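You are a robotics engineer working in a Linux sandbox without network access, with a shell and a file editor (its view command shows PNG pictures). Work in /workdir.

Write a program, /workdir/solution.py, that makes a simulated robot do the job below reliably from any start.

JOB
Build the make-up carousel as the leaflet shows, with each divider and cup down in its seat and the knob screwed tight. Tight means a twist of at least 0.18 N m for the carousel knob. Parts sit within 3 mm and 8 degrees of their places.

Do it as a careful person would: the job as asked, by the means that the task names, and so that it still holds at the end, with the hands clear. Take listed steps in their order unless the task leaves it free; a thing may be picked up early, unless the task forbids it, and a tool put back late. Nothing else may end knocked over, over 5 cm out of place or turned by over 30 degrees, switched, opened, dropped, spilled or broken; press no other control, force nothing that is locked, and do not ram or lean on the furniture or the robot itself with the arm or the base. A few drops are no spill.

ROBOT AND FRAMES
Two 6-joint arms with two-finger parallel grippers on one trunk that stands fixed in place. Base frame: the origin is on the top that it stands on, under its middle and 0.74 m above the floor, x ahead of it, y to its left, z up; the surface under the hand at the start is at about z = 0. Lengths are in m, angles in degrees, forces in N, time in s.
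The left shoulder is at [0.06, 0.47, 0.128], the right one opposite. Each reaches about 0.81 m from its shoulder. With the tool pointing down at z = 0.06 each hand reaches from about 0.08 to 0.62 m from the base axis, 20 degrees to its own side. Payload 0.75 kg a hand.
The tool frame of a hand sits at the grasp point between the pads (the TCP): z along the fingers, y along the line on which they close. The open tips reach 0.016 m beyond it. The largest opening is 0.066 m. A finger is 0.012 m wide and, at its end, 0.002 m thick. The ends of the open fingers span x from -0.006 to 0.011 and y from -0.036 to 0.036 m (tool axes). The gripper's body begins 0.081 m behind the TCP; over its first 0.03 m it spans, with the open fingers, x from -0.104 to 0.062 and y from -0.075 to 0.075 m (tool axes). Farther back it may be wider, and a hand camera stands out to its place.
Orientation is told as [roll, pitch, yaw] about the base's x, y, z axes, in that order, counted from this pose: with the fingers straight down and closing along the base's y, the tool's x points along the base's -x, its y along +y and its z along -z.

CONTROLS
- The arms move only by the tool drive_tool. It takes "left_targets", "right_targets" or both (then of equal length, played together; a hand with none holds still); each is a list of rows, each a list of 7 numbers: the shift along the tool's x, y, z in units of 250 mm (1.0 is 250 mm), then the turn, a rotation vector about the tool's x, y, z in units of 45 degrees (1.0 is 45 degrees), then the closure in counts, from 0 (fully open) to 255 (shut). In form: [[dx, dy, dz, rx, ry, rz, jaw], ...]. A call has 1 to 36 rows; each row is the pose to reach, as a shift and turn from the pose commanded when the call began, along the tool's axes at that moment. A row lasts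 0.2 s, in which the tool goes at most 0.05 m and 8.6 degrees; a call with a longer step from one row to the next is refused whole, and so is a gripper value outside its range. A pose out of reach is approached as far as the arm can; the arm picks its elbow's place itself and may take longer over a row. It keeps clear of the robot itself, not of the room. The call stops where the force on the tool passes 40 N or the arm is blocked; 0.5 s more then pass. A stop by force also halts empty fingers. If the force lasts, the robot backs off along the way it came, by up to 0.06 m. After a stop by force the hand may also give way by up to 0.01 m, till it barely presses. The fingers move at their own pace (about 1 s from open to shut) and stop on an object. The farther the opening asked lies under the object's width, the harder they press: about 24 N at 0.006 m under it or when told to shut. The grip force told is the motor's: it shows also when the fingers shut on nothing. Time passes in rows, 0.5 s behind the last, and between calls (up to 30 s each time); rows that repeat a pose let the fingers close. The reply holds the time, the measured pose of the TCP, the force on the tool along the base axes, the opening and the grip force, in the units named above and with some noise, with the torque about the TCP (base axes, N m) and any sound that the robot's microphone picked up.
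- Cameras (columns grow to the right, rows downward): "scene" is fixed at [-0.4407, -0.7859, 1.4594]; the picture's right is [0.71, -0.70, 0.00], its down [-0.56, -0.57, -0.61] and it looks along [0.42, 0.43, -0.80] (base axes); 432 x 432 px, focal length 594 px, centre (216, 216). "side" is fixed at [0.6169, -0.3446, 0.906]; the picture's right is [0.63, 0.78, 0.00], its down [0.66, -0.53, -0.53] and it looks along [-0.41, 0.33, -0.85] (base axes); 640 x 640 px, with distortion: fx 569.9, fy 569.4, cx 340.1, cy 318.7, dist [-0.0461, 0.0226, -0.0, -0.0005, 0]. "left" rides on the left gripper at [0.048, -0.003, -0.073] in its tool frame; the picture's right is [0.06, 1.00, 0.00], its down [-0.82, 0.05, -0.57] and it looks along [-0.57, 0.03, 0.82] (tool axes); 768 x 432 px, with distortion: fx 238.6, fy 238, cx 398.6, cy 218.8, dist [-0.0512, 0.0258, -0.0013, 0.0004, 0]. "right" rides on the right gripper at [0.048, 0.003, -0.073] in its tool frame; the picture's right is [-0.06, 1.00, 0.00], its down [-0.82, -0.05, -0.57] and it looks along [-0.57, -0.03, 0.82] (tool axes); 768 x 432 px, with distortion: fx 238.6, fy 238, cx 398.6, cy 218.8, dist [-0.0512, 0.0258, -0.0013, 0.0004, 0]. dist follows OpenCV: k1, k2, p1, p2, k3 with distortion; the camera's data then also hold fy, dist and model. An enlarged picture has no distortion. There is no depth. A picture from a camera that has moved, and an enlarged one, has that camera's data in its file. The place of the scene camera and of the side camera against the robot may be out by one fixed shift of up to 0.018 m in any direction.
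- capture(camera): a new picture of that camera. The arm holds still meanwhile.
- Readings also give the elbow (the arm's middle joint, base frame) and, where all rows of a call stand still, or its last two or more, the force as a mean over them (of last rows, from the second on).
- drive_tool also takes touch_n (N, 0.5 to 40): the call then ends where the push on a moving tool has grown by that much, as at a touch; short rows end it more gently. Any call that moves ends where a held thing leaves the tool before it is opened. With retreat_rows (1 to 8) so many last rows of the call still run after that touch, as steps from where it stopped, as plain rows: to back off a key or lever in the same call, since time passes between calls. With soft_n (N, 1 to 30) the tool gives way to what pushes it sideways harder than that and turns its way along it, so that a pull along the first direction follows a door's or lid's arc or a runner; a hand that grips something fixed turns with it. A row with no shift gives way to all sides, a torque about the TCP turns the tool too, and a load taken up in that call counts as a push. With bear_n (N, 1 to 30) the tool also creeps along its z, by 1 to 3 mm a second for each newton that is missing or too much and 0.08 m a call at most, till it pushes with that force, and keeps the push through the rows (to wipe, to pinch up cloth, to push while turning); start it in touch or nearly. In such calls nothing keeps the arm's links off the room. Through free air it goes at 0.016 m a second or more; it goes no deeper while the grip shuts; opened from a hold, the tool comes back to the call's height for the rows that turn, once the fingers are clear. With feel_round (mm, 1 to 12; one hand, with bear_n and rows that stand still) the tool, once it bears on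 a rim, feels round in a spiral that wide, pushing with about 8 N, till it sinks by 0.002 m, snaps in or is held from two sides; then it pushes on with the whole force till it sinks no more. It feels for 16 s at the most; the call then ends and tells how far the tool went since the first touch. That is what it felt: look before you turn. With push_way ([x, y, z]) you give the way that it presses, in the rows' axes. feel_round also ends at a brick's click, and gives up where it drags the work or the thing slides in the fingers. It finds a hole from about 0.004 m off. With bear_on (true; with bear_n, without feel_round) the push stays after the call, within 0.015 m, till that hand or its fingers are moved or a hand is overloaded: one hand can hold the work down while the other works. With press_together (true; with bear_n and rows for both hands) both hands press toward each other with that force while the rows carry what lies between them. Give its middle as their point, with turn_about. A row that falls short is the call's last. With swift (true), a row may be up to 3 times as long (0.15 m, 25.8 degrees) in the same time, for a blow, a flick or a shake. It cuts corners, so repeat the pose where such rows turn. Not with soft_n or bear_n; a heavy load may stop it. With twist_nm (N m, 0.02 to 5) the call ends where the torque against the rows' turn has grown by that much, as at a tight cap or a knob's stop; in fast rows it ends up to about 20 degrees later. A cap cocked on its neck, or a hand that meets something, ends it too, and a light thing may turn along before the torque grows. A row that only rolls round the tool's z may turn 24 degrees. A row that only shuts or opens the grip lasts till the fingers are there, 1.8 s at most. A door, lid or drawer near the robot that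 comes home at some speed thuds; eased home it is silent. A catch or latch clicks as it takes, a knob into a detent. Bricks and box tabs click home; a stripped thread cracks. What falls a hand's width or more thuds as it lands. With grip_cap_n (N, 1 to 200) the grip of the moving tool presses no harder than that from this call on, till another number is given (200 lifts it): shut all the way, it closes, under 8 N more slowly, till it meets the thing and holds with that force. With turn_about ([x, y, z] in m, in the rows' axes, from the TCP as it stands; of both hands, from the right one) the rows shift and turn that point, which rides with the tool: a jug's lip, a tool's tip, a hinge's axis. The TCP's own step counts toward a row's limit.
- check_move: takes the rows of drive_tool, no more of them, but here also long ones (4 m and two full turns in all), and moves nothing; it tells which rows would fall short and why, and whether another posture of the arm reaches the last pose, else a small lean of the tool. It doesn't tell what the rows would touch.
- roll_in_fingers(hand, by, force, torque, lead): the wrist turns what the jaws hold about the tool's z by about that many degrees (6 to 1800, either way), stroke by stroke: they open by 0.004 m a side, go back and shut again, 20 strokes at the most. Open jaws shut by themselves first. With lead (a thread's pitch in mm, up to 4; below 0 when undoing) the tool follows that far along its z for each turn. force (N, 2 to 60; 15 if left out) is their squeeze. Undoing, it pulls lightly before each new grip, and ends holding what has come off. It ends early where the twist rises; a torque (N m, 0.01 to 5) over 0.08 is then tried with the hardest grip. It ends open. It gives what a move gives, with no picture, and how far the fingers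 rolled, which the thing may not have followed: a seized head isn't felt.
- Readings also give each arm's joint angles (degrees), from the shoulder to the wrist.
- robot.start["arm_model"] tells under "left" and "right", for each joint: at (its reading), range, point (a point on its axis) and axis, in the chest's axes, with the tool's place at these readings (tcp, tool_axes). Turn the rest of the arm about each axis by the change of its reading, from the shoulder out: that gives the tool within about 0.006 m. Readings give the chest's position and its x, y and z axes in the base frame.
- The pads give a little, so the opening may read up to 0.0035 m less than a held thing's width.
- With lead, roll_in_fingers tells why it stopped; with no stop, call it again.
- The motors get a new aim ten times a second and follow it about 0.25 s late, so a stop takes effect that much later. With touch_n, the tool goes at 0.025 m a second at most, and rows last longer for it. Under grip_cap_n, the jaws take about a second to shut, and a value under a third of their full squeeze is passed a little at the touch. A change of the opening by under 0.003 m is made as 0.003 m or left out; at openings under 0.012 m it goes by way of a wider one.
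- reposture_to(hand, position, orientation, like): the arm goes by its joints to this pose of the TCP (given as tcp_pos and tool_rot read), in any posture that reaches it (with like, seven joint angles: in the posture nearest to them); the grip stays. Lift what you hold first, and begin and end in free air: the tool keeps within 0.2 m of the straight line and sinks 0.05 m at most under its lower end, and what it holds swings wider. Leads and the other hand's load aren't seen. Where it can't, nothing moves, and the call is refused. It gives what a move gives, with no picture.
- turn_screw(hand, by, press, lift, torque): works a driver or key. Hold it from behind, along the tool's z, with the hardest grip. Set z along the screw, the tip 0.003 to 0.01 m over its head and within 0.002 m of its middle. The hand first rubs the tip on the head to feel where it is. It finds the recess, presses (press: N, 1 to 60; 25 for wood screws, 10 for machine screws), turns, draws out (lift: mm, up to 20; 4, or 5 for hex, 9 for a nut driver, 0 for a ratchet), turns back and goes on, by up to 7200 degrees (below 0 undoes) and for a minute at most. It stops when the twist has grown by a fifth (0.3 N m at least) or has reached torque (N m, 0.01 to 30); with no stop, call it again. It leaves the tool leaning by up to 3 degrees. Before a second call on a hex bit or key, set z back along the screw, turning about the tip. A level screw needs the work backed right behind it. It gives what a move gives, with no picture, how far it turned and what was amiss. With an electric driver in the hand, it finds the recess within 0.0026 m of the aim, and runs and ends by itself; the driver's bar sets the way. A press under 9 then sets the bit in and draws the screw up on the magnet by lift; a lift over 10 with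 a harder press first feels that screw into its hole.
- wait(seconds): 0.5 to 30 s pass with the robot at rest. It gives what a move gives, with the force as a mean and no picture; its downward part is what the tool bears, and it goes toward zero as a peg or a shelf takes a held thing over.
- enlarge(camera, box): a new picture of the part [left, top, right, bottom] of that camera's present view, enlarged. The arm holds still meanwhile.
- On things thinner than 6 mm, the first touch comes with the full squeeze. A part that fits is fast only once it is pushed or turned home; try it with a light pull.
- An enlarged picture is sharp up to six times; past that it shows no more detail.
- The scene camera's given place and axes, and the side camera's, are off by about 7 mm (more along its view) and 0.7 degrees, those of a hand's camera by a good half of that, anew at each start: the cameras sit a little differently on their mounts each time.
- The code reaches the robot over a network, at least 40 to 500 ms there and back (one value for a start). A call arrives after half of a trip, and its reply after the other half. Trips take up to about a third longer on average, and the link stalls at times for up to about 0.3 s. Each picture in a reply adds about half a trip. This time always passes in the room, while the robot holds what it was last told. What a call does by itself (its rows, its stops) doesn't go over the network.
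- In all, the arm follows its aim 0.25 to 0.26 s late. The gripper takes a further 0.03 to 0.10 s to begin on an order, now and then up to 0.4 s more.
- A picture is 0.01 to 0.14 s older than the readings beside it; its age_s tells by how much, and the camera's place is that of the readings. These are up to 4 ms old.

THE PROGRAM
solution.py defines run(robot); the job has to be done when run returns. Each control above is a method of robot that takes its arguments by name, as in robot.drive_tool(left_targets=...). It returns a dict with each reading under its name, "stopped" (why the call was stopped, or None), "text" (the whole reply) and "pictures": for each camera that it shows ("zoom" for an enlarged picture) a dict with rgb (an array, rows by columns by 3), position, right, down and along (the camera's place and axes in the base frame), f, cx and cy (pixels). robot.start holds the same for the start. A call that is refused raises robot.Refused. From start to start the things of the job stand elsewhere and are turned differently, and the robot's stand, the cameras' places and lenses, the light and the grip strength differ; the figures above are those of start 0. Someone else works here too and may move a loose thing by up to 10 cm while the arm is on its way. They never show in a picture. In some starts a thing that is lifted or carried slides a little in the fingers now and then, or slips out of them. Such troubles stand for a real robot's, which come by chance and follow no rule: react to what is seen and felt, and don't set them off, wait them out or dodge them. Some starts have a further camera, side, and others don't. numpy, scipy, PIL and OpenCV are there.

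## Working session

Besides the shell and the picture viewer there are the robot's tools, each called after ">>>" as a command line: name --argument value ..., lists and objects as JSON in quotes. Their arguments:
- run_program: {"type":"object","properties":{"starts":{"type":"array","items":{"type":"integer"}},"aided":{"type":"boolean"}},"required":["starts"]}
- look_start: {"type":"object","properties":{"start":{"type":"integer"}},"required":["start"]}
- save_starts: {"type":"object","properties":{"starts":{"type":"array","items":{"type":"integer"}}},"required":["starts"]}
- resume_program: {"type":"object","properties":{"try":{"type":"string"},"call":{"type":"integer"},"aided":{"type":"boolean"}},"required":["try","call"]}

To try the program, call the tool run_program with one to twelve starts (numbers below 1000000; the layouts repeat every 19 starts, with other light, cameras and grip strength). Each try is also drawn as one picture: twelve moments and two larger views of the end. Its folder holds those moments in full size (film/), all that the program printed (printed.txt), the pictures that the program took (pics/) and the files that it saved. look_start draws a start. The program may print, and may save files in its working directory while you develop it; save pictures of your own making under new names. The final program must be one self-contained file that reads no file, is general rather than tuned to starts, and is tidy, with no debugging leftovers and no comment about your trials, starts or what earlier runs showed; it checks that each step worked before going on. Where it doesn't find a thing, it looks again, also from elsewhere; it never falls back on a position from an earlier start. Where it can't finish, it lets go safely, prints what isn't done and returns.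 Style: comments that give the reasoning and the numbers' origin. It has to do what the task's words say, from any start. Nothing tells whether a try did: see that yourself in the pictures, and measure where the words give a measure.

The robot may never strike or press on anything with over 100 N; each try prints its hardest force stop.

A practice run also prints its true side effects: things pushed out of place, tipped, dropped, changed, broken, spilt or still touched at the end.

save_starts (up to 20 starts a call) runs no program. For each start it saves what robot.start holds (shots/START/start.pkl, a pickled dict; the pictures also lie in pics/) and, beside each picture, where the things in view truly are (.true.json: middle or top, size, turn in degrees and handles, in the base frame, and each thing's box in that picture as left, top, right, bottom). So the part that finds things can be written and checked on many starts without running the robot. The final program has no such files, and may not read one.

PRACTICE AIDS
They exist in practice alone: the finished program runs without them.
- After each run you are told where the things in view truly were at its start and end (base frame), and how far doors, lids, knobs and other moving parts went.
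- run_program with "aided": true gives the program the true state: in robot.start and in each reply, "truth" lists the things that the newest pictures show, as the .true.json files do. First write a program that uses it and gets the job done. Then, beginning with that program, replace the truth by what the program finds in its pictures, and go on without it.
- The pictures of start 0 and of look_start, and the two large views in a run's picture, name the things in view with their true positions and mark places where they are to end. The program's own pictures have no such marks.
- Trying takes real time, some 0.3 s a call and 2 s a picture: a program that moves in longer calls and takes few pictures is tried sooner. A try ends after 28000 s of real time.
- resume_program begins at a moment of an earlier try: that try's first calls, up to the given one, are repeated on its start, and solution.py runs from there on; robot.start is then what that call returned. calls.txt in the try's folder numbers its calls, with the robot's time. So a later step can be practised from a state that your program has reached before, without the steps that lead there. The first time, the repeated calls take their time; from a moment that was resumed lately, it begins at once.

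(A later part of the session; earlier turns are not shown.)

```bash
cd /workdir; cat src/3_filter.py src/4_vision.py
```

```text
# ---------------------------------------------------------------------------
# What is where: one Kalman filter over the arms' errors and all parts' poses
# ---------------------------------------------------------------------------

class Scene:
    """Holds the frames, six unknowns each, and their joint covariance."""

    def __init__(self):
        self.frames, self.parts, self.arms = [], [], []
        self.snags = []  # points at which a finger has met something unseen
        self.covariance = np.zeros((0, 0))

    def enlist(self, frame):
        self.frames.append(frame)
        self.covariance = np.pad(self.covariance, (0, 6))
        return slice(len(self.covariance) - 6, len(self.covariance))

    def known(self, but=()):
        return [part for part in self.parts if part.T is not None and part not in but]

    def relative(self, frame, other):
        """The pose of `other` in `frame`, and how the unknowns move it, in its own axes."""
        (A, moves_a), (B, moves_b) = frame.locate(), other.locate()
        return inv(A) @ B, adjoint(inv(B)) @ (moves_b - moves_a)

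    def expect(self, camera, part):
        T, H = self.relative(camera, part)
        return T, H @ self.covariance @ H.T

    def update(self, camera, part, T, A, b, limit=np.inf):
        """Takes in the equations A x = b of a fit at T, unless they surprise beyond `limit`."""
        expected, H = self.relative(camera, part)
        PH = self.covariance @ H.T
        damping = inv(np.eye(6) + A @ H @ PH)
        push = damping @ (b + A @ to_vector(inv(expected) @ T))
        if push @ H @ PH @ push > limit:
            return False
        step = PH @ push
        self.covariance -= PH @ damping @ A @ PH.T
        self.covariance = (self.covariance + self.covariance.T) / 2
        for frame in self.frames:
            if frame.T is not None:
                frame.nudge(step[frame.slots])
        return True


class Frame:
    """A pose T in a parent frame (None for the room), with its uncertainty in the scene."""

    def __init__(self, scene, parent, T, sigma):
        self.scene, self.slots = scene, scene.enlist(self)
        self.reset(parent, T, sigma)

    def reset(self, parent, T, sigma):
        """Forgets what was known of this frame."""
        self.parent, self.T, self.sigma = parent, T, sigma
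        self.scene.covariance[self.slots] = self.scene.covariance[:, self.slots] = 0
        self.loosen(sigma)

    def loosen(self, sigma):
        self.scene.covariance[self.slots, self.slots] += np.diag(sigma**2)

    def nudge(self, step):
        self.T = self.T @ from_vector(step)

    def place(self):
        """The pose in the room."""
        return self.T if self.parent is None else self.parent.place() @ self.T

    def locate(self):
        """The pose in the room, and the small motion that each unknown gives it."""
        if self.parent is None:
            T, moves = self.T, np.zeros((6, len(self.scene.covariance)))
        else:
            T, moves = self.parent.locate()
            T = T @ self.T
        moves[:, self.slots] = adjoint(T)
        return T, moves


class Joints(Frame):
    """The arm from shoulder to tool. Its unknowns are the offsets of the six joints' readings."""

    def __init__(self, scene, base, sigma):
        super().__init__(scene, base, IDENTITY, sigma)
        self.offsets = self.q = np.zeros(6)

    def set(self, q):
        self.q, self.T = q, forward(q + self.offsets)

    def nudge(self, step):
        self.offsets = self.offsets + step
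        self.set(self.q)

    def locate(self):
        base, moves = self.parent.locate()
        frames = joint_frames(self.q + self.offsets)
        moves[:, self.slots] = np.transpose([adjoint(base @ T)[:, 3 + 'xyz'.index(axis)]
                                             for T, axis in zip(frames, JOINT_AXES)])
        return base @ self.T, moves


class Part(Frame):
    """A part of the carousel. Its parent is the room, a tool, or the part that it sits on."""

    def __init__(self, scene, kind):
        self.kind, self.shape = kind, SHAPES[kind]
        super().__init__(scene, None, None, np.zeros(6))
        self.trust = 0  # the sum of the scores of its fits
        self.last_place = None
        scene.parts.append(self)

    def loosen(self, sigma):
        """A round part's turn about its axis neither shows nor matters, so it stays as it is."""
        super().loosen(sigma if self.shape.symmetry else np.r_[sigma[:5], 0])

    def lose(self):
        self.trust, self.last_place = 0, self.middle()
        self.reset(None, None, np.zeros(6))

    def middle(self):
        return apply(self.place(), self.shape.middle)

    def hand_over(self, parent, sigma):
        """Keeps the part where it is, but ties it to another parent."""
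        self.reset(parent, inv(parent.place()) @ self.place() if parent else self.place(), sigma)


# ---------------------------------------------------------------------------
# Matching a shape's edges with a picture
# ---------------------------------------------------------------------------

# Brightness and two colour differences; the latter count more, as shadows leave them alone.
CHANNELS = np.array([[1 / 3, 1 / 3, 1 / 3], [2, -2, 0], [0, -1.5, 1.5]], np.float32)
CLEAR_EDGE = 0.05  # relative change per pixel of an edge that stands well out of the grain


def camera_pose(picture):
    axes = np.c_[picture['right'], picture['down'], picture['along']]
    return pose(1000 * np.array(picture['position']), Rotation.from_matrix(axes).as_matrix())


class Image:
    """An enlarged picture, which has no distortion. Poses here are in the camera's axes."""

    def __init__(self, picture):
        self.rgb = cv2.GaussianBlur(picture['rgb'].astype(np.float32), (0, 0), 0.7)
        self.f = picture['f']
        self.centre = np.array([picture['cx'], picture['cy']]) - 0.5
        self.size = np.array(self.rgb.shape[1::-1])
        self.cells = {}

    def project(self, points):
        return self.f * points[..., :2] / np.maximum(points[..., 2:], 1) + self.centre

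    def inside(self, pixels, margin=4):
        return ((pixels > margin) & (pixels < self.size - margin)).all(-1)

    def trace(self, samples, T):
        """Each sample's pixel, and the normal of its edge there, pointing to the dark side."""
        points = apply(T, samples[:, 0])
        pixels = self.project(points)
        along, dark = (self.project(points + 0.1 * samples[:, k] @ T[:3, :3].T) - pixels
                       for k in (1, 2))
        normals = along[:, ::-1] * [1, -1] / (norm(along, axis=1)[:, None] + 1e-9)
        return pixels, normals * np.where((normals * dark).sum(1) < 0, -1, 1)[:, None]

    def find_edges(self, samples, T, reach):
        """Per sample: the edge found within `reach` px, its normal, offset and clearness (0..1)."""
        pixels, normals = self.trace(samples, T)
        steps = np.arange(-reach - 1, reach + 1.1, 0.5)
        across = pixels[:, None] + steps[:, None] * normals[:, None]
        profile = 0
        for k in (-1.5, 0, 1.5):
            at = (across + k * normals[:, None, ::-1] * [1, -1]).astype(np.float32)
            profile += cv2.remap(self.rgb, at, None, cv2.INTER_LINEAR,
                                 borderMode=cv2.BORDER_REPLICATE) / 3
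        slope = (profile[:, 2:] - profile[:, :-2]) / (profile.mean(1, keepdims=True) + 12)
        slope, steps = slope @ CHANNELS.T, steps[1:-1]
        slope[samples[:, 2].any(1)[:, None] & (slope[..., 0] > 0), 0] = 0
        strength = norm(slope, axis=2)
        before, here, after = strength[:, :-2], strength[:, 1:-1], strength[:, 2:]
        peaks = here * ((here > before) & (here >= after))
        best = (np.sqrt(peaks) * np.exp(-0.85 * (steps[1:-1] / reach)**2)).argmax(1)
        a, b, c, peak = (v[np.arange(len(best)), best] for v in (before, here, after, peaks))
        offset = steps[best + 1] + 0.25 * (a - c) / np.minimum(a - 2 * b + c, -1e-6) * (peak > 0)
        clear = np.clip((peak / CLEAR_EDGE - 0.25) / 0.75, 0, 1)
        return pixels + offset[:, None] * normals, normals, offset, clear

    def equations(self, points, edges, T, tolerance):
        """The normal equations A x = b for the motion x that lays the points on their edges."""
        found, normals, _, clear = edges
        seen = apply(T, points)
        miss = ((found - self.project(seen)) * normals).sum(1)
        pull = np.c_[normals, -(normals * seen[:, :2]).sum(1) / seen[:, 2]] * self.f / seen[:, 2:]
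        pull = pull @ T[:3, :3]
        J = np.c_[pull, np.cross(points, pull)]
        weighted = J.T * clear / (1 + (miss / tolerance)**2)**2
        return weighted @ J, weighted @ miss

    def fit(self, samples, T, expected, information, reaches):
        """Moves the pose T onto the picture's edges, held weakly to the `expected` pose."""
        for reach in reaches:
            edges = self.find_edges(samples, T, reach)
            for _ in range(3):
                A, b = self.equations(samples[:, 0], edges, T, reach / 2)
                trust = min(1, 3 / reach)**2  # far matches are often the wrong edge
                b = trust * b + information @ to_vector(inv(T) @ expected)
                T = T @ from_vector(np.linalg.solve(trust * A + information, b))
        return T

    def support(self, samples, T):
        """The share of the samples that lie on an edge of the picture."""
        _, _, offset, clear = self.find_edges(samples, T, 3)
        return np.mean(clear * np.exp(-(offset / 1.3)**2))

    def directions(self):
        """For eight directions of the normal: how clear an edge of that direction is, per pixel."""
        level = cv2.blur(self.rgb, (9, 9)) + 12
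        dx, dy = ((cv2.Sobel(self.rgb, -1, *order, scale=1 / 8) / level) @ CHANNELS.T
                  for order in ((1, 0), (0, 1)))
        cos2, sin2 = (cv2.GaussianBlur(v.sum(2), (0, 0), 1) for v in (dx**2 - dy**2, 2 * dx * dy))
        energy = np.hypot(cos2, sin2) + 1e-9
        clear = np.clip(np.sqrt(energy) / CLEAR_EDGE - 0.3, 0, 1)
        return [clear * np.maximum((cos2 * np.cos(a) + sin2 * np.sin(a)) / energy, 0)**2
                for a in np.arange(8, dtype=np.float32) * np.float32(np.pi / 4)]

    def coarse(self, cell):
        """The same in cells of so many pixels, which forgives an edge for being a cell off."""
        if cell not in self.cells:
            kernel = np.ones((cell + 1, cell + 1))
            self.cells[cell] = np.array([
                cv2.GaussianBlur(cv2.dilate(layer, kernel)[::cell, ::cell], (0, 0), 0.6)
                for layer in self.directions])
        return self.cells[cell]

    def slide(self, samples, T, cell, reach):
        """Shifts the samples' outline by up to `reach` px: the best match, and the pose for it."""
        layers = self.coarse(cell)
        pixels, normals = self.trace(samples[::1 + len(samples) // 150], T)
        layer = np.round(np.arctan2(normals[:, 1], normals[:, 0]) * 8 / np.pi).astype(int) % 8
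        steps = np.arange(-int(reach / cell + 1), int(reach / cell + 1) + 1)
        columns, rows = (np.clip(np.round(pixels[:, k, None] / cell).astype(int) + steps,
                                 0, layers.shape[2 - k] - 1) for k in (0, 1))
        match = layers[layer[:, None, None], rows[:, :, None], columns[:, None, :]].mean(0)
        row, column = np.unravel_index(match.argmax(), match.shape)
        depth = apply(T, samples[:, 0].mean(0))[2]
        return match[row, column], shift(*steps[[column, row]] * cell * depth / self.f) @ T
```

```bash
cd /workdir; cat src/5_view.py src/6_arm.py
```

```text
# ---------------------------------------------------------------------------
# Following and finding parts in a hand camera's picture
# ---------------------------------------------------------------------------

BOARD = 6.0        # thickness of the boards that most parts stand on
GOOD_FIT = 0.55    # a right fit has 0.7 to 0.95 of its samples on edges, a wrong one under 0.5
SURPRISE = 40      # chi-square (6 degrees of freedom) beyond which a part has moved
MOVED = spread(5, 5, 5, 5)
# Fixed random directions, to try a fit from several sides of an uncertain pose.
SCATTER = np.random.default_rng(0).normal(size=(24, 6))


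def colour_mask(rgb, colour):
    """Grey, cream and wood lie on one line of hues; pink and green lie off it, gold beyond."""
    level = np.log(rgb + 6)
    yellow = level[..., 1] - level[..., 2]
    red = level[..., 0] - level[..., 1] - yellow / 2
    if colour == 'pink':
        return (red > 0.13) & (yellow < 0.3)
    if colour == 'green':
        return (red < -0.13) & (level[..., 1] > level[..., 0] + 0.05)
    if colour == 'gold':
        return yellow > 0.56
    return (abs(red) < 0.13) & (yellow < (0.25 if colour == 'dark' else 0.36))


def resting(shape, T):
    """T moved so that the part lies on z = 0, with its middle over the origin."""
    x, y, _ = apply(T, shape.middle)
    return shift(-x, -y, -apply(T, shape.cloud)[:, 2].min()) @ T


@functools.cache
def rest_poses(kind):
    """The ways in which a part may lie: upright, leaning on a board's edge, or fallen over."""
    shape = SHAPES[kind]
    period = 360 // shape.symmetry if shape.symmetry else 1
    attitudes = [(0, 0, yaw) for yaw in range(0, period, 15)]
    if shape.radius < 30:
        attitudes += itertools.product(range(0, 360, 60), [15], range(0, period, 23))
    fallen = {'sleeve': (180, 90, 68), 'cup': (360, 90), 'knob': (360, 76), 'dish': (90, 180)}
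    span, *tilts = fallen.get(kind, (0,))
    attitudes += itertools.product(range(0, span, 18), tilts, [0])
    poses = [turn('z', way * DEG) @ turn('y', tilt * DEG) @ turn('z', yaw * DEG)
             for way, tilt, yaw in attitudes]
    if kind == 'divider':
        poses += [turn('z', yaw * DEG) @ turn('x', 90 * DEG) for yaw in range(0, 180, 15)]
    return [resting(shape, T) for T in poses]


def in_work_area(points):
    """The stretch of table before the robot and short of the leaflet, which shows parts too."""
    return (points[..., 0] > 0) & (points[..., 0] < 520) & (abs(points[..., 1]) < 560)


class View(Image):
    """A picture of an arm's camera. It must be used up before that arm moves on."""

    def __init__(self, arm, picture):
        super().__init__(picture)
        self.arm, self.scene, self.camera = arm, arm.scene, arm.camera
        self.masks = {}

    def unobstructed(self, points, own=None):
        """Which points show: in the picture, and behind no hand and no part but `own`."""
        free = self.inside(self.project(points)) & (points[:, 2] > 20)
        to_camera = inv(self.camera.place())
        rays = points / norm(points, axis=1)[:, None]
        for part in self.scene.known(but=[own]):
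            T = to_camera @ part.place()
            middle = apply(T, part.shape.middle)
            near = free & (norm(np.cross(rays, middle), axis=1) < part.shape.reach)
            if near.any():
                free[near] = ~part.shape.hides(apply(inv(T), points[near]), inv(T)[:3, 3])
        for arm in self.scene.arms:
            T = inv(to_camera @ arm.tool.place())
            bodies = finger_bodies(arm.gap) if arm is self.arm else hand_bodies(arm.gap)
            for body, offset in bodies:
                free &= ~body.hides(apply(T, points) - offset, T[:3, 3] - offset, grow=0.7)
        return free

    def visible(self, shape, T, own=None):
        samples, place = shape.samples(inv(T)[:3, 3]), self.camera.place() @ T
        if shape is SHAPES['divider'] and place[2, 3] < 20 and lean(place) < 30 * DEG:
            samples = samples[samples[:, 0, 2] > 10]  # the rails on its board hide the rest
        return samples[self.unobstructed(apply(T, samples[:, 0]), own)]

    def coverage(self, shape, T, own=None):
        """The share of the part's near side that nothing else hides."""
        return self.unobstructed(apply(T, shape.samples(inv(T)[:3, 3])[:, 0]), own).mean()

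    def colour_share(self, shape, T):
        """How much of the part's visible surface has the part's colour."""
        eye, mask = inv(T)[:3, 3], self.mask(shape.colour)
        if shape.colour == 'cream':
            heights = apply(self.camera.place() @ T, shape.cloud)[:, 2]
            points = shape.cloud[heights > heights.max() - 4]
            mask = cv2.dilate(mask.astype(np.uint8), np.ones((5, 5)))
        else:
            points = 0.85 * shape.cloud[::1 + len(shape.cloud) // 120] + 0.15 * shape.middle
            points = points[shape.hides(eye + 1.5 * (points - eye), eye, grow=0)]
        points = apply(T, points)
        points = points[self.unobstructed(points * (1 - 5 / norm(eye)))]
        columns, rows = self.project(points).round().astype(int).T
        return mask[rows, columns].sum() / (len(points) + 1)

    def mask(self, colour):
        if colour not in self.masks:
            self.masks[colour] = colour_mask(self.rgb, colour)
            if colour == 'cream':  # facing up, it has far more blue than table or wood round it
                blue = self.rgb[..., 2]
                half = int(np.clip(10 * self.f / self.camera.place()[2, 3], 10, 40))
                around = cv2.medianBlur(blue[::4, ::4].astype(np.uint8), 2 * half + 1)
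                self.masks[colour] &= blue > 1.22 * cv2.resize(around, self.size) + 3
        return self.masks[colour]

    def scale(self, shape, T):
        """Pixels per mm at the part."""
        return self.f / max(apply(T, shape.middle)[2], 40)

    def refine(self, shape, T, expected, covariance, reach, own=None):
        """Fits from T, narrowing down from `reach` px. Gives a score (0..1) and the pose."""
        information = inv(covariance)
        for reaches in [reach * 0.65**k for k in range(8) if reach * 0.65**k > 3.5], [3, 2], None:
            samples = self.visible(shape, T, own)
            if len(samples) < 20:
                return 0, T
            if reaches is not None:
                T = self.fit(samples, T, expected, information, reaches)
        # A few samples match by chance more easily than many.
        return self.support(samples, T) * len(samples) / (len(samples) + 8), T

    def match(self, part, expected, covariance):
        """The best fit of a part near its expected pose."""
        shape = part.shape
        samples = self.visible(shape, expected, part)
        if len(samples) < 20:
            return None, expected
        poses = [expected @ from_vector(v) for v in SCATTER @ np.linalg.cholesky(covariance).T]
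        pixels = self.project(np.array([apply(T, samples[:, 0]) for T in poses]))
        doubt = np.sqrt(pixels.var(0).sum(1).mean())
        cell = int(np.clip(doubt / 5, 1, 6))
        slid = sorted((self.slide(samples, T, cell, min(2 * doubt, 14 * cell))
                       for T in [expected] + poses), key=lambda result: -result[0])
        fits = [self.refine(shape, T, expected, covariance, reach, part)
                for T, reach in [(expected, min(2 + 2 * doubt, 10)), (slid[0][1], 3 + 3 * cell)]
                + [(T, 2 + 2 * cell) for _, T in slid[1:3]]]

        def merit(result):
            miss = to_vector(inv(expected) @ result[1])
            return result[0] - 0.002 * miss @ np.linalg.solve(covariance, miss)
        return max(fits, key=merit)

    def measure(self, part, T):
        """The equations of the fit at T, weakened for errors that all its samples share."""
        samples = self.visible(part.shape, T, part)
        A, b = self.equations(samples[:, 0], self.find_edges(samples, T, 2), T, 1)
        # The shapes are good to 0.15 mm. An error in size reads as one in distance.
        size = np.sqrt(samples[:, 0].var(0).sum())
        depth = inv(T)[:3, 3] * 0.1 / size
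        shared = np.diag(np.r_[np.full(3, 0.15), np.full(3, 0.1 / size + 0.03 * DEG)]**2)
        shared[:3, :3] += np.outer(depth, depth)
        weaken = inv(np.eye(6) + A @ shared)
        return T, weaken @ A, weaken @ b

    def track(self, part):
        """Updates a known part. True: seen. False: not where it should be. None: out of sight."""
        expected, covariance = self.scene.expect(self.camera, part)
        covariance = covariance + np.diag(spread(0.4, 0.4, 0.3, 0.3)**2)
        score, T = self.match(part, expected, covariance)
        if score is None:
            return None
        if score < GOOD_FIT:
            return False
        self.take(part, T, score)
        return True

    def take(self, part, T, score):
        self.measurement = self.measure(part, T)
        self.surprised = not self.scene.update(self.camera, part, *self.measurement, SURPRISE)
        if self.surprised:
            part.loosen(MOVED)
            self.scene.update(self.camera, part, *self.measurement)
        part.trust += score

    def seeds(self, shape, count):
        """Places in the room, at the part's height, that show its colour and edges all round."""
        camera = self.camera.place()
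        pixels = np.mgrid[4:self.size[0]:4, 4:self.size[1]:4].reshape(2, -1).T
        rays = np.c_[(pixels - self.centre) / self.f, np.ones(len(pixels))]
        height = min(shape.height / 2, 20) + BOARD / 2
        depth = (camera[2, 3] - height) / np.maximum(-rays @ camera[2, :3], 0.3)
        places = apply(camera, rays * depth[:, None])
        radius = shape.radius * self.f / depth

        def window_mean(layer, size):
            total = cv2.integral(layer.astype(np.float32))
            (x0, y0), (x1, y1) = (np.clip(pixels + side * size[:, None], 0, self.size).astype(int).T
                                  for side in (-1, 1))
            return (total[y1, x1] - total[y0, x1] - total[y1, x0] + total[y0, x0]) / (2 * size)**2

        edges = [window_mean(layer, 1.4 * radius) * radius for layer in self.directions]
        cornered = np.minimum(edges[:4], edges[4:]).max(0)
        coloured = window_mean(self.mask(shape.colour), 0.7 * radius)
        coloured *= 3 if shape.colour == 'cream' else 1  # only its narrow top face counts
        promise = coloured * np.minimum(cornered, 1.2) * (coloured > 0.25) * in_work_area(places)
        hopeful = np.flatnonzero(promise > 0.1)
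        hopeful = hopeful[self.unobstructed((rays * depth[:, None])[hopeful])]
        found = []
        while len(hopeful) and len(found) < count:
            found.append(places[hopeful[promise[hopeful].argmax()]])
            hopeful = hopeful[norm(places[hopeful] - found[-1], axis=1) > shape.radius]
        return found

    def search(self, kind):
        """The fits of a whole part lying in any way anywhere in the picture, best first."""
        shape, to_camera = SHAPES[kind], inv(self.camera.place())
        guesses = []
        for x, y, _ in self.seeds(shape, 3 if shape.radius > 50 else 20):
            here = []
            for rest in rest_poses(kind):
                T = to_camera @ shift(x, y, BOARD / 2) @ rest
                radius = shape.radius * self.scale(shape, T)
                cell = int(np.clip(round(radius / 14), 1, 10))
                here.append((*self.slide(shape.samples(inv(T)[:3, 3]), T, cell, 0.8 * radius), cell))
            guesses += sorted(here, key=lambda guess: -guess[0])[:3]

        def credit(T):
            return min(1, self.colour_share(shape, T) / 0.6) * min(1, self.coverage(shape, T) / 0.8)

        fits = []
        for _, T, cell in sorted(guesses, key=lambda guess: -guess[0] * credit(guess[1]))[:24]:
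            score, T = self.refine(shape, T, T, np.diag(spread(8, 8, 8, 10)**2), 3 + 2.5 * cell)
            fits.append((score * credit(T), T))
        return sorted(fits, key=lambda fit: -fit[0])

# ---------------------------------------------------------------------------
# Moving an arm
# ---------------------------------------------------------------------------

# Within the joints' ranges, and away from a straight elbow or wrist, where control is poor.
JOINT_LOW = np.array([-170, -85, 20, -130, 14, -165]) * DEG
JOINT_HIGH = np.array([170, 78, 156, 130, 122, 165]) * DEG
ROW_SHIFT, ROW_TURN = 22.0, 4.5 * DEG  # under half a row's limit, leaving room for the lead
PEG_TOP = BOARD + 10                   # the pegs and rails on the boards
POLE = np.array([(45 * np.cos(a), 45 * np.sin(a), z)
                 for a in np.arange(-4, 5) * 22 * DEG for z in range(0, 420, 15)])


class Trouble(Exception):
    """A step went wrong in a way that calls for a fresh look and another go."""


def read_pose(reply, side):
    rotation = Rotation.from_euler('xyz', reply[side + '_tool_rot'], degrees=True).as_matrix()
    return pose(1000 * np.array(reply[side + '_tcp_pos']), rotation) @ FINGERS_DOWN


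def distance_between(A, B):
    """The shift and the turn from one pose to another, as two magnitudes."""
    v = to_vector(inv(A) @ B)
    return norm(v[:3]), norm(v[3:])


def margin(q):
    """How far the joints are from the nearest of their limits."""
    return min((q - JOINT_LOW).min(), (JOINT_HIGH - q).min())


class Arm:
    """One arm. Its joint angles q are those that the motors read; tool poses are the true ones."""

    def __init__(self, scene, robot, side):
        self.scene, self.robot, self.side = scene, robot, side
        self.shoulder = pose(SHOULDER[side])
        self.command = read_pose(robot.start, side)
        self.mount = inv(self.command) @ camera_pose(robot.start['pictures'][side])
        self.lens = robot.start['pictures'][side]
        # The errors to learn: the base's seat, the joints' zeros and the camera's mount, sized by
        # the robot's description, and a small rest that changes with the posture.
        self.base = Frame(scene, None, self.shoulder, spread(4, 1.5, 0.4, 0.1))
        self.joints = Joints(scene, self.base, np.array([1.3, 0.6, 0.6, 3.5, 1.2, 4]) * DEG)
        self.tool = Frame(scene, self.joints, IDENTITY, spread(0.25, 0.25, 0.08, 0.08))
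        self.camera = Frame(scene, self.tool, self.mount, spread(3.5, 3.5, 0.45, 0.45))
        # Friction: how far a joint's aim has to lead it when it goes up (first row) and down.
        self.lead = np.array([[0.15, 0.5, 0.3, 0.3, 0.15, 0.15],
                              [-0.15, -0.8, -0.7, -0.1, -0.3, -0.15]]) * DEG
        self.last_lead = np.zeros(6)
        self.jaw, self.held = 0, None
        self.read(robot.start)
        self.last_seen = self.q
        scene.arms.append(self)

    @property
    def q(self):
        return self.joints.q

    def read(self, reply):
        self.joints.set(inverse(inv(self.shoulder) @ read_pose(reply, self.side)))
        self.gap = 1000 * reply[self.side + '_finger_gap']

    def pose_at(self, q):
        return self.base.T @ forward(q + self.joints.offsets) @ self.tool.T

    def solve(self, T):
        return inverse(inv(self.base.T) @ T @ inv(self.tool.T)) - self.joints.offsets

    def heading(self, point):
        """The direction from the shoulder to a point."""
        return bearing(point - self.shoulder[:3, 3])

    def drive(self, aims, **options):
        """Sends tool poses, as the motors count them, as rows. True if they all ran."""
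        for first in range(0, len(aims), 36):
            chunk = aims[first:first + 36]
            rows = [(to_vector(inv(self.command) @ T) / np.repeat([250, 45 * DEG], 3)).tolist()
                    + [self.jaw] for T in chunk]
            self.reply = self.robot.drive_tool(**{self.side + '_targets': rows}, **options)
            self.command = chunk[-1]
            for arm in self.scene.arms:
                arm.read(self.reply)
            if self.reply['stopped'] or any('out of reach' in key for key in self.reply):
                self.command, self.last_lead = read_pose(self.reply, self.side), np.zeros(6)
                return False
        return True

    def follow(self, path, learn=True, **options):
        """Goes through joint positions, leading each joint by its friction."""
        aims, previous, start = [], self.q, self.q
        for q in path:
            far, wide = distance_between(forward(previous), forward(q))
            count = int(max(far / ROW_SHIFT, wide / ROW_TURN, abs(q - previous).max() / ROW_TURN))
            # A joint that hardly has to move keeps its lead: reversing it would only shake the arm.
            share = np.clip(abs(q - previous) / (0.08 * DEG), 0, 1)**2
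            lead = np.where(q > previous, *self.lead)
            self.last_lead = self.last_lead + share * (lead - self.last_lead)
            aims += [self.shoulder @ forward(between + self.last_lead)
                     for between in np.linspace(previous, q, count + 2)[1:]]
            way, previous = np.sign(q - previous) * (share == 1), q
        # After a long way the arm needs two more rows to come to rest.
        if not self.drive(aims + aims[-1:] * 2 * (len(aims) > 1), **options):
            raise Trouble(f'the {self.side} arm stopped: {self.reply["stopped"]}')
        if learn:
            late = np.clip(path[-1] - self.q, -0.5 * DEG, 0.5 * DEG)
            self.lead += 0.35 * late * [way > 0, way < 0]
            self.lead[0] = np.maximum(self.lead[0], self.lead[1])

    def line(self, T, start=None):
        """Joint positions on the straight way to the tool pose T."""
        start = self.tool.place() if start is None else start
        step = to_vector(inv(start) @ T)
        count = 1 + int(max(norm(step[:3]) / 15, norm(step[3:]) / (3 * DEG)))
        return [self.solve(start @ from_vector(step * k / count)) for k in range(1, count + 1)]

    def go(self, T, within=None):
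        """Moves straight to T and, if a tolerance is given, corrects what the readings show."""
        for _ in range(6):
            self.follow(self.line(T))
            if within is None or distance_between(self.tool.place(), T)[0] < within:
                break

    def creep(self, T, step, lag):
        """Moves to T in short steps. False if the tool falls `lag` mm behind, as at a touch."""
        start = self.tool.place()
        way = to_vector(inv(start) @ T)
        count = 1 + int(norm(way[:3]) / step)
        for k in range(1, count + 1):
            aim = start @ from_vector(way * k / count)
            self.follow(self.line(aim), learn=False)
            if (inv(self.tool.place()) @ aim)[:3, 3] @ way[:3] > lag * norm(way[:3]):
                return False
        return True

    def open_to(self, gap):
        """The fingers' counts run from 0 at the full opening to 255 when shut."""
        self.jaw = float(np.clip(255 * (1 - gap / OPEN), 0, 255))
        self.drive([self.command] * 2)

    def obstacles(self, but=()):
        """Points on all that this hand must stay clear of."""
        points = [apply(part.place(), part.shape.cloud)
                  for part in self.scene.known(but=[self.held, *but])]
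        for other in self.scene.arms:
            if other is not self:
                points += [apply(other.tool.place(), body.corners + offset)
                           for body, offset in hand_bodies(other.gap)]
        return np.vstack(points + self.scene.snags + [POLE])

    def clearance(self, T, points, gap, load=None, floor=PEG_TOP):
        """The least distance of the hand at T, and of its load, from points and surroundings.

        A lower floor than the pegs' tops counts for the fingers alone. The leaflet rises from
        x = 500 and leans away from the robot.
        """
        points = apply(inv(T), points)
        points = points[norm(points - [0, 0, -50], axis=1) < (240 if load else 160)]
        least = 40.0
        for body, offset in hand_bodies(gap):
            x, _, z = apply(T, body.corners + offset).T
            least = min(least, z.min() - (floor if offset.any() else max(floor, PEG_TOP)),
                        (510 + 0.4 * z - x).min(), body.distance(points - offset).min(initial=40))
        if load:
            hull = load.shape.hull
            least = min(least, apply(T @ load.T, hull.corners)[:, 2].min() - floor,
                        hull.distance(apply(inv(load.T), points)).min(initial=least))
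        return least

    def raised(self, q, height):
        """The posture q with the tool lifted to `height`, drawn in as far as the reach asks."""
        T = self.pose_at(q)
        T[2, 3] = max(T[2, 3], height)
        inward = self.shoulder[:2, 3] - T[:2, 3]
        while self.solve(T)[2] < min(q[2], 28 * DEG) - 1e-3:
            T[:2, 3] += 3 * inward / norm(inward)
        return self.solve(T)

    def travel(self, T):
        """Goes to T: up, across and down, no higher than it takes to pass 15 mm clear of all."""
        points, goal = self.obstacles(), self.solve(T)

        def room(q):
            return self.clearance(self.pose_at(q), points, self.gap, self.held)

        wanted = min(15, room(self.q) - 2, room(goal) - 2)
        lowest, best = min(self.tool.place()[2, 3], T[2, 3]), (-np.inf, None)
        for height in lowest + np.arange(0, 260, 20):
            above_start, above_goal = self.raised(self.q, height), self.raised(goal, height)
            count = 2 + int(abs(above_goal - above_start).max() / (2.2 * DEG))
            across = list(np.linspace(above_start, above_goal, count))
            path = (self.line(self.pose_at(above_start)) + across[1:]
                    + self.line(T, self.pose_at(above_goal)))
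            # Only near its ends may the way be as narrow as it is there.
            spare = np.inf
            for k, q in enumerate(path):
                spare = min(spare, room(q) - min(15, wanted + 4 * min(k, len(path) - 1 - k)))
                if spare < best[0]:
                    break
            best = max(best, (spare, path), key=lambda option: option[0])
            if spare >= 0:
                break
        self.follow(best[1])

    def look(self, points=None):
        """A picture, enlarged to what it takes to show these points, or all above the fingers."""
        box = np.array([[96.0, 0], [700, 340]])
        if points is not None:
            seen = apply(inv(self.camera.place()), points)
            flat = seen[:, :2] / np.maximum(seen[:, 2:], 10)
            flat = flat * (1 + self.lens['dist'][0] * np.minimum((flat**2).sum(1), 1))[:, None]
            pixels = np.clip(flat * self.lens['f'] + [self.lens['cx'], self.lens['cy']],
                             0, [768, 432])
            # The picture comes back as 16 : 9, and sharp up to six times.
            rows = np.clip(max(np.ptp(pixels, axis=0) * [9 / 16, 1]) + 12, 80, 432)
            half = np.array([8 / 9, 0.5]) * rows
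            middle = np.clip((pixels.min(0) + pixels.max(0)) / 2, half, [768, 432] - half)
            box = np.array([middle - half, middle + half])
        reply = self.robot.enlarge(camera=self.side, box=box.round().astype(int).ravel().tolist())
        picture = reply['pictures']['zoom']
        self.arrive(inverse(inv(self.shoulder) @ camera_pose(picture) @ inv(self.mount)))
        return View(self, picture)

    def arrive(self, q):
        """Sets the posture of a picture. The unmodelled rest fades over some 25 degrees of it."""
        kept = np.exp(-norm(q - self.last_seen) / (25 * DEG))
        self.joints.set(q)
        self.last_seen = q
        self.tool.T = from_vector(kept * to_vector(self.tool.T))
        self.scene.covariance[self.tool.slots] *= kept
        self.scene.covariance[:, self.tool.slots] *= kept
        self.tool.loosen(self.tool.sigma * np.sqrt(1 - kept**2))

    def attitude(self, point, swing, tilt):
        """A tool orientation, swung from the direction to the point and tilted outward."""
        return turn('z', self.heading(point) + swing) @ turn('y', -tilt) @ FINGERS_DOWN

    def viewpoint(self, point, distance, swing=0.0, tilt=15 * DEG, floor=PEG_TOP):
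        """A free pose near the given one from which the point shows well clear of the fingers."""
        points = self.obstacles()
        # The part of the picture above the fingertips lies about 12 degrees off the tool's z.
        sight = np.array([-np.sin(12 * DEG), 0, np.cos(12 * DEG)])
        changes = itertools.product((0, 30, 60, 110), (0, 20, -20, 45, -45), (0, 10, -10, 20, 35))
        for farther, aside, flatter in sorted(changes, key=lambda c: c[0] + abs(c[1]) + abs(c[2])):
            T = self.attitude(point, swing + aside * DEG, tilt + flatter * DEG)
            T[:3, 3] = point - T[:3, :3] @ (sight * (distance + farther) + self.mount[:3, 3])
            if (margin(self.solve(T)) > 0
                    and self.clearance(T, points, self.gap, self.held, floor) > 18):
                return T
        return None
```

```bash
cd /workdir; cat src/7_job.py src/8_build.py; cat dev/ed.py dev/sum.sh dev/sv.py dev/off.py dev/chk.py
```

```text
# ---------------------------------------------------------------------------
# Getting to know the arms and the table
# ---------------------------------------------------------------------------

KIT = {'foot': 1, 'turntable': 1, 'cup tray': 1, 'cup': 4, 'dish': 1, 'knob': 1, 'divider': 4,
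       'ring': 1, 'sleeve': 2}
POST_TOP = 170.0  # nothing on the table is higher, so above it a hand may move unseeing
UNSURE = spread(8, 5, 10, 10)
CONFIRMED = 1.1   # the trust in a part that has fitted in two pictures
# Pictures of these spots, each some 300 mm across, cover the work area.
SPOTS = [(200, -330), (150, -130), (300, -200), (440, -90), (300, -20),
         (430, 90), (260, 130), (220, 250), (220, 380), (400, -380), (400, 380), (110, 100)]


class Bench:
    """Both arms and all parts: finds the parts, and keeps track of them."""

    def __init__(self, robot):
        self.robot, self.scene = robot, Scene()
        self.left, self.right = (Arm(self.scene, robot, side) for side in ('left', 'right'))
        self.kit = {kind: [Part(self.scene, kind) for _ in range(count)]
                    for kind, count in KIT.items()}
        self.foot, self.turntable, self.tray = (self.kit[kind][0]
                                                for kind in ('foot', 'turntable', 'cup tray'))

    def park(self, arm):
        home = shift(300, 0.72 * arm.shoulder[1, 3], 260)
        if norm(arm.tool.place()[:3, 3] - home[:3, 3]) > 20:
            arm.travel(home @ arm.attitude(home[:3, 3], 0, 10 * DEG))

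    def outline(self, camera, parts):
        """Points that bound these parts, with room for how unsure they are from this camera."""
        points = []
        for part in parts:
            doubt = 2.5 * np.sqrt(np.diag(self.scene.expect(camera, part)[1])[:3].max()) + 3
            corners = part.shape.hull.corners
            outward = corners - part.shape.middle
            points.append(apply(part.place(),
                                corners + doubt * outward / norm(outward, axis=1)[:, None]))
        return np.concatenate(points)

    def other(self, arm):
        return self.right if arm is self.left else self.left

    def nearer(self, point):
        return self.left if point[1] > 0 else self.right

    def fits_in(self, shape, T):
        """Could a part be at T: down on the table or a board, and not inside another part?"""
        middle = apply(T, shape.middle)
        apart = all(part.shape.hull.distance(apply(inv(part.place()), [middle]))[0] > 7
                    and shape.hull.distance(apply(inv(T), [part.middle()]))[0] > 7
                    for part in self.scene.known())
        return apart and in_work_area(middle) and abs(apply(T, shape.cloud)[:, 2].min() - 3) < 25

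    def discover(self, view, kind):
        """Seeks parts of a kind all over the picture. Better fits oust unconfirmed ones."""
        if min(part.trust for part in self.kit[kind]) > CONFIRMED:
            return
        for score, T in view.search(kind):
            part, place = min(self.kit[kind], key=lambda part: part.trust), view.camera.place() @ T
            if score > max(part.trust, GOOD_FIT + 0.05) and self.fits_in(part.shape, place):
                part.reset(None, place, UNSURE)
                part.trust = 0
                view.take(part, T, score)

    def calibrate(self, arm, part):
        """Learns the arm's errors from several sides of a big part that lies level on a board."""
        side = np.sign(arm.shoulder[1, 3])
        for x, y in 2 * [(370, 260), (330, 130), (330, 380), (220, 260), (430, 200)]:
            arm.travel(arm.viewpoint(np.array([x, side * y, 0]), 400, floor=POST_TOP))
            view = arm.look()
            self.discover(view, part.kind)
            if part.T is not None:
                if self.circle(arm, part, [(arm.q, view.measurement)]):
                    return
                part.lose()
        raise Trouble(f'the {part.kind} is not to be found')

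    def circle(self, arm, part, log):
        """Adds views from all round to the log. False if the part has been moved meanwhile."""
        side = np.sign(arm.shoulder[1, 3])
        for swing, tilt in (0, 5), (45, 20), (-45, 10), (-30, 35), (75, 5), (10, 40), (-75, 20):
            self.replay(arm, part, log)
            T = arm.viewpoint(apply(part.place(), [0, 0, 25]), 300, side * swing * DEG, tilt * DEG,
                              floor=POST_TOP - 15)
            if T is not None:
                arm.travel(T)
                view = arm.look(self.outline(arm.camera, [part]))
                if not view.track(part) or view.surprised:
                    return False
                log.append((arm.q, view.measurement))
        self.replay(arm, part, log)
        return True

    def replay(self, arm, part, log):
        """Errors of several degrees are not small: the filter starts over from its best guess."""
        now = arm.q
        for _ in range(2):
            for frame in arm.base, arm.joints, arm.tool, arm.camera:
                frame.reset(frame.parent, frame.T, frame.sigma)
            level = shift(*part.T[:2, 3], BOARD) @ turn('z', bearing(part.T[:, 0]))
            part.reset(None, level, spread(50, 0.2, 0.05, 20))
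            for q, measurement in log:
                arm.arrive(q)
                self.scene.update(arm.camera, part, *measurement)
        arm.arrive(now)

    def scan(self, spot, swing, distance):
        """Looks down at a spot: checks the loose parts that show there, and seeks lost ones."""
        arm = self.nearer(spot)
        self.park(self.other(arm))
        T = arm.viewpoint(spot, distance, swing, 5 * DEG, floor=90)
        if T is None:
            return
        arm.travel(T)
        view = arm.look(spot + 0.45 * distance * np.r_[np.eye(3)[:2], -np.eye(3)[:2]])
        for part in self.scene.known():
            shown = view.coverage(part.shape, self.scene.expect(arm.camera, part)[0], part)
            if part.parent is None and shown > 0.6 and not view.track(part) and shown > 0.8:
                part.lose()
        for kind in KIT:
            self.discover(view, kind)

    def survey(self):
        """Goes on till every part is found and has been seen a second time, from elsewhere."""
        def doubtful():
            return [part for part in self.scene.parts if part.trust < CONFIRMED]

        for swing in np.array([0, 45, -45, 20, -20]) * DEG:
            for spot in [part.last_place for part in doubtful() if part.last_place is not None]:
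                self.scan(spot * [1, 1, 0], swing, 300)
            for x, y in SPOTS:
                if min(part.trust for part in self.scene.parts) < GOOD_FIT + 0.15:
                    self.scan(np.array([x, y, 0]), swing, 300)
            for aside in np.array([50, -50]) * DEG:
                for part in doubtful():
                    if 0 < part.trust < CONFIRMED:
                        self.scan(part.middle(), swing + aside, 230)
            if not doubtful():
                return
        raise Trouble('not found: ' + ', '.join(sorted({part.kind for part in doubtful()})))


# ---------------------------------------------------------------------------
# Picking parts up and seating them
# ---------------------------------------------------------------------------

# Where a part is held: its width there, the height on its axis, and how far the tips go past that.
GRIPS = {'ring': (42, 5.3, 1), 'turntable': (12, 115, 4), 'sleeve': (22, 25, 4),
         'divider': (4, 48, 5), 'cup tray': (22, 12, 3), 'cup': (32, 35, 4), 'dish': (22, 10.5, 3),
         'knob': (30, 23, 3)}
SPARE = 12.0   # by how much the fingers open wider than the part
BACK = 45.0    # the straight stretch before and after a grip
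IN_HAND = spread(1, 0.7, 2, 2)
STUD_TIP, POST_END = 146.0, 133.0  # on the turntable


def grip_pose(kind, tilt):
    """The tool's pose in the part's frame, leaning by `tilt` toward the part's -x."""
    _, height, past = GRIPS[kind]
    return shift(z=height) @ turn('y', -tilt) @ FINGERS_DOWN @ shift(z=past - TIP)


def symmetries(shape):
    count = shape.symmetry or 24
    return [turn('z', 2 * np.pi * k / count) for k in range(count)]


class Seat:
    """A place T on a parent part.

    Higher than `free` above it, the part can go sideways; from `entry` down it is a close fit.
    """

    def __init__(self, parent, T, free, entry):
        self.parent, self.T, self.free, self.entry = parent, T, free, entry
        self.part = None

    def place(self):
        return self.parent.place() @ self.T


class Fitter(Bench):
    """Puts parts in their seats."""

    def ease(self, arm, poses, points, gap, floor=PEG_TOP):
        """How comfortable these tool poses are: up to about 2, and below 0 if they won't do."""
        joints = [arm.solve(T) for T in poses]
        reach = min(margin(q) for q in joints) / DEG
        if reach < 1.5:
            return -1
        room = min(arm.clearance(T, points, gap, floor=floor) for T in poses)
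        if room < 1.5:
            return -1
        twist = abs(joints[0][3]) + abs(joints[0][5]) / 2
        return max(0, min(room, 10) / 10 + min(reach, 14) / 14 - 0.2 * twist)

    def best_pick(self, arm, part, grip):
        """The easiest of the like grips on a part: its ease, and the tool's pose on the part."""
        points, gap = arm.obstacles(), GRIPS[part.kind][0] + SPARE
        ground = apply(part.place(), part.shape.cloud)[:, 2].min()
        options = []
        for hold in (like @ grip for like in symmetries(part.shape)):
            T = part.place() @ hold
            ease = self.ease(arm, [T, T @ shift(z=-BACK), shift(z=BACK) @ T], points, gap, ground - 1)
            options.append((ease - abs(T[2, 1]), hold))
        return max(options, key=lambda option: option[0])

    def best_seat(self, arm, part, grip, seats):
        """The easiest way to seat a part held by `grip`: its ease, the seat and the part's turn."""
        points, gap = arm.obstacles(but=[part]), GRIPS[part.kind][0] + SPARE
        options = []
        for seat, like in itertools.product(seats, symmetries(part.shape)):
            T = seat.place() @ like @ grip
            poses = [T, T @ shift(z=-BACK), shift(z=seat.free + 15) @ T]
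            options.append((self.ease(arm, poses, points, gap, floor=0), seat, like))
        return max(options, key=lambda option: option[0])

    def plan(self, parts, seats):
        """The arm, part and grip that suit best both where the part lies and where it goes."""
        best = 0, None
        for arm, tilt in itertools.product(self.scene.arms, range(10, 61, 10)):
            grip = grip_pose(parts[0].kind, tilt * DEG)
            seating = None
            for part in parts:
                picking, hold = self.best_pick(arm, part, grip)
                if picking > best[0]:
                    seating = seating or self.best_seat(arm, part, grip, seats)
                    ease = min(picking, seating[0]) * (1 - abs(tilt - 25) / 100)
                    best = max(best, (ease, (arm, part, hold)), key=lambda option: option[0])
        return best[1]

    def observe(self, arm, parts):
        view = arm.look(self.outline(arm.camera, parts))
        return [view.track(part) for part in parts]

    def fetch(self, arm, part, hold):
        width = GRIPS[part.kind][0]
        self.park(self.other(arm))
        arm.open_to(width + SPARE)
        arm.travel(part.place() @ hold @ shift(z=-BACK))
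        for back in 24, 0:
            if not self.observe(arm, [part])[0]:
                part.lose()
                raise Trouble(f'the {part.kind} has been moved')
            if back:
                arm.go(part.place() @ hold @ shift(z=-back), within=0.7)
        if not arm.creep(part.place() @ hold, 3, 2.5):
            self.scene.snags += [apply(arm.tool.place(), (x, side * (arm.gap / 2 + y), TIP))
                                 for x in (-8, 0, 8) for y in (-2, 6) for side in (1, -1)]
            arm.go(arm.tool.place() @ shift(z=-BACK))
            raise Trouble(f'something is in the way of the grip on the {part.kind}')
        arm.go(part.place() @ hold, within=0.6)
        self.observe(arm, [part])
        arm.open_to(0)
        if not width - 4.5 < arm.gap < width + 2:
            raise Trouble(f'the fingers missed the {part.kind}')
        part.hand_over(arm.tool, IN_HAND)
        arm.held = part
        arm.go(shift(z=BACK) @ arm.tool.place())
        self.observe(arm, [part])

    def watch(self, arm):
        """Takes the free hand's camera to where it sees the whole carousel from the side."""
        T = arm.viewpoint(apply(self.foot.place(), [0, 0, 90]), 310, tilt=35 * DEG)
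        if T is not None and distance_between(T, arm.tool.place())[0] > 20:
            arm.travel(T)

    def check(self, part, seat):
        """Both cameras look at a part and its seat."""
        part.loosen(spread(0.2, 0.2, 0.4, 0.4))
        seat.parent.loosen(spread(0.2, 0.05, 0.05, 1))
        return [self.observe(arm, [seat.parent, part]) for arm in self.scene.arms]

    def insert(self, arm, part, seat, like):
        def goal(height):
            return seat.place() @ shift(z=height) @ like @ inv(part.T)

        def miss():
            return to_vector(inv(seat.place() @ like) @ part.place())

        arm.travel(goal(seat.free + 14))
        self.watch(self.other(arm))
        self.check(part, seat)
        arm.go(goal(seat.free + 5), within=0.7)
        for _ in range(3):
            for _ in range(2):
                self.check(part, seat)
                arm.go(goal(seat.entry + 2.5), within=0.4)
            if arm.creep(goal(seat.entry - 6), 1.5, 4):
                self.check(part, seat)
                arm.creep(goal(min(3, seat.entry - 7)), 8, 6)
                arm.creep(goal(-3), 1.5, 5)
            self.check(part, seat)
            if miss()[2] < 1:
                return
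            arm.go(goal(seat.entry + 4))
        raise Trouble(f'the {part.kind} does not go in')

    def release(self, arm, part, seat):
        part.hand_over(seat.parent, IN_HAND)
        arm.held = None
        arm.open_to(GRIPS[part.kind][0] + SPARE)
        arm.go(arm.tool.place() @ shift(z=-BACK))

    def mount(self, kind, seats):
        parts = [part for part in self.kit[kind] if part.parent is None]
        seats = [seat for seat in seats if seat.part is None]
        for _ in range(4):
            self.survey()
            plan = self.plan(parts, seats)
            if plan is None:
                raise Trouble(f'no way to seat a {kind}')
            arm, part, hold = plan
            try:
                self.fetch(arm, part, hold)
                break
            except Trouble:
                pass
        self.scene.snags = []
        _, seat, like = self.best_seat(arm, part, inv(part.T), seats)
        self.insert(arm, part, seat, like)
        self.release(arm, part, seat)
        self.check(part, seat)
        seat.part = part


def run(robot):
    bench = Fitter(robot)
    bench.park(bench.right)
    bench.calibrate(bench.left, bench.turntable)
    bench.park(bench.left)
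    bench.calibrate(bench.right, bench.tray)
    bench.survey()
    foot, turntable = bench.foot, bench.turntable
    bench.mount('ring', [Seat(foot, shift(z=16), 35, 35)])
    yaw = bench.left.heading(foot.middle()) + 45 * DEG - bearing(foot.place()[:, 0])
    bench.mount('turntable', [Seat(foot, shift(z=25) @ turn('z', yaw), 26, 26)])
    bench.mount('sleeve', [Seat(turntable, shift(z=30), STUD_TIP - 30, POST_END - 30)])
    slots = [Seat(turntable, like @ shift(49.5, 0, FLOOR), 27, 11)
             for like in symmetries(turntable.shape)]
    for _ in range(2):
        bench.mount('divider', slots)
def edit(p,*pairs):
    p='/workdir/'+p; s=open(p).read()
    for a,b in pairs:
        if isinstance(a,tuple):
            i=s.index(a[0]); j=s.index(a[1],i) if a[1] else len(s); s=s[:i]+b+s[j:]
        else:
            assert a in s,(p,a); s=s.replace(a,b)
    open(p,'w').write(s)
#!/bin/bash
# sum.sh RUN/START : condensed log
f=/workdir/runs/${1/\//_start}/dev.log
grep -E "^==|TROUBLE|LOSE|SURPRISE|STOPPED|NOTE|Error|^cpu|${2:-xxxx}" $f | cut -c1-${3:-140}
# sv.py COLS W run:n run:n ... : sheet of overlays
import sys,cv2,glob
sys.path.insert(0,'/workdir/dev'); from sheet import sheet
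ims=[]
for a in sys.argv[3:]:
    r,ns=a.split(':')
    for n in ns.split(','): ims.append(cv2.imread(f'/workdir/runs/{r.replace("/","_start")}/v/{int(n):03d}.jpg'))
sheet(ims,int(sys.argv[1]),int(sys.argv[2]))
# offline access to the views of a run:  bench, view = load('012/5', 21)
import sys,json,cv2,numpy as np
sys.dont_write_bytecode=True; sys.path.insert(0,'/workdir'); import solution as S
from solution import *
S._log=lambda *a:None; S._flush=lambda:None
def load(run,n):
    import re
    d=f'/workdir/runs/{run.replace("/","_start")}'
    calls,bench=S._loads(open(f'{d}/s/{n:03d}.pkl','rb').read())
    side=re.search(rf'-- view {n} (\w+)',open(d+'/dev.log').read())[1]
    import glob; f=sorted(glob.glob(d+'/pics/*_zoom.png'),key=lambda f:int(f.split('/')[-1].split('_')[0]))[n-1]
    pic=json.load(open(f[:-3]+'json')); pic['rgb']=cv2.imread(f)[:,:,::-1].copy()
    return bench,View(getattr(bench,side),pic)
# chk.py RUNPREFIX : compares the parts in dev.log with the truth of the layout
import sys,glob,re,json,numpy as np
K={'foot':'foot','ring':'glide ring','turntable':'turntable','sleeve':'sleeve','divider':'divider','cup tray':'cup tray','cup':'brush cup','dish':'dish','knob':'knob'}
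def truth(n):
    out={}
    for f in glob.glob(f'/workdir/shots/{n%19}/pics/*.true.json'):
        d=json.load(open(f)); d=d if isinstance(d,list) else d.get('things',d)
        for t in d: out[(t['name'],tuple(t['centre']))]=t
    return list(out.values())
if __name__=='__main__':
  for d in sorted(glob.glob(f'/workdir/runs/{sys.argv[1]}*'),key=lambda d:int(d.split('start')[1])):
    n=int(d.split('start')[1]); log=open(d+'/dev.log').read(); T=truth(n); errs=[]; bad=[]
    for m in re.finditer(r'PART ([a-z ]+?)(?: \[(.*?)\] lean (\S+).*)?\n',log):
        if not m[2]: bad.append(m[1]+' missing'); continue
        p=np.array(m[2].split(),float); c=[t for t in T if K[m[1]] in t['name']]
        t=min(c,key=lambda t:np.linalg.norm(np.array(t['centre'])*1e3-p)); errs.append((m[1],p-np.array(t['centre'])*1e3,float(m[3]),t.get('tilt',0),p))
    med=np.median([e[1] for e in errs],0)
    for k,e,l,tl,p in errs:
        if np.linalg.norm(e-med)>4.5 or min(abs(l-tl),abs(180-l-tl))>5: bad.append(f'{k}@{p[:2].round()} err {(e-med).round()} lean {l:.0f}/{tl}')
    print(n,'views',log.count('-- view'),'lost',log.count('LOSE'),re.findall(r'cpu \d+',log)[-1],'off',med.round(1),bad,'TB' if 'Traceback' in log else '')
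```

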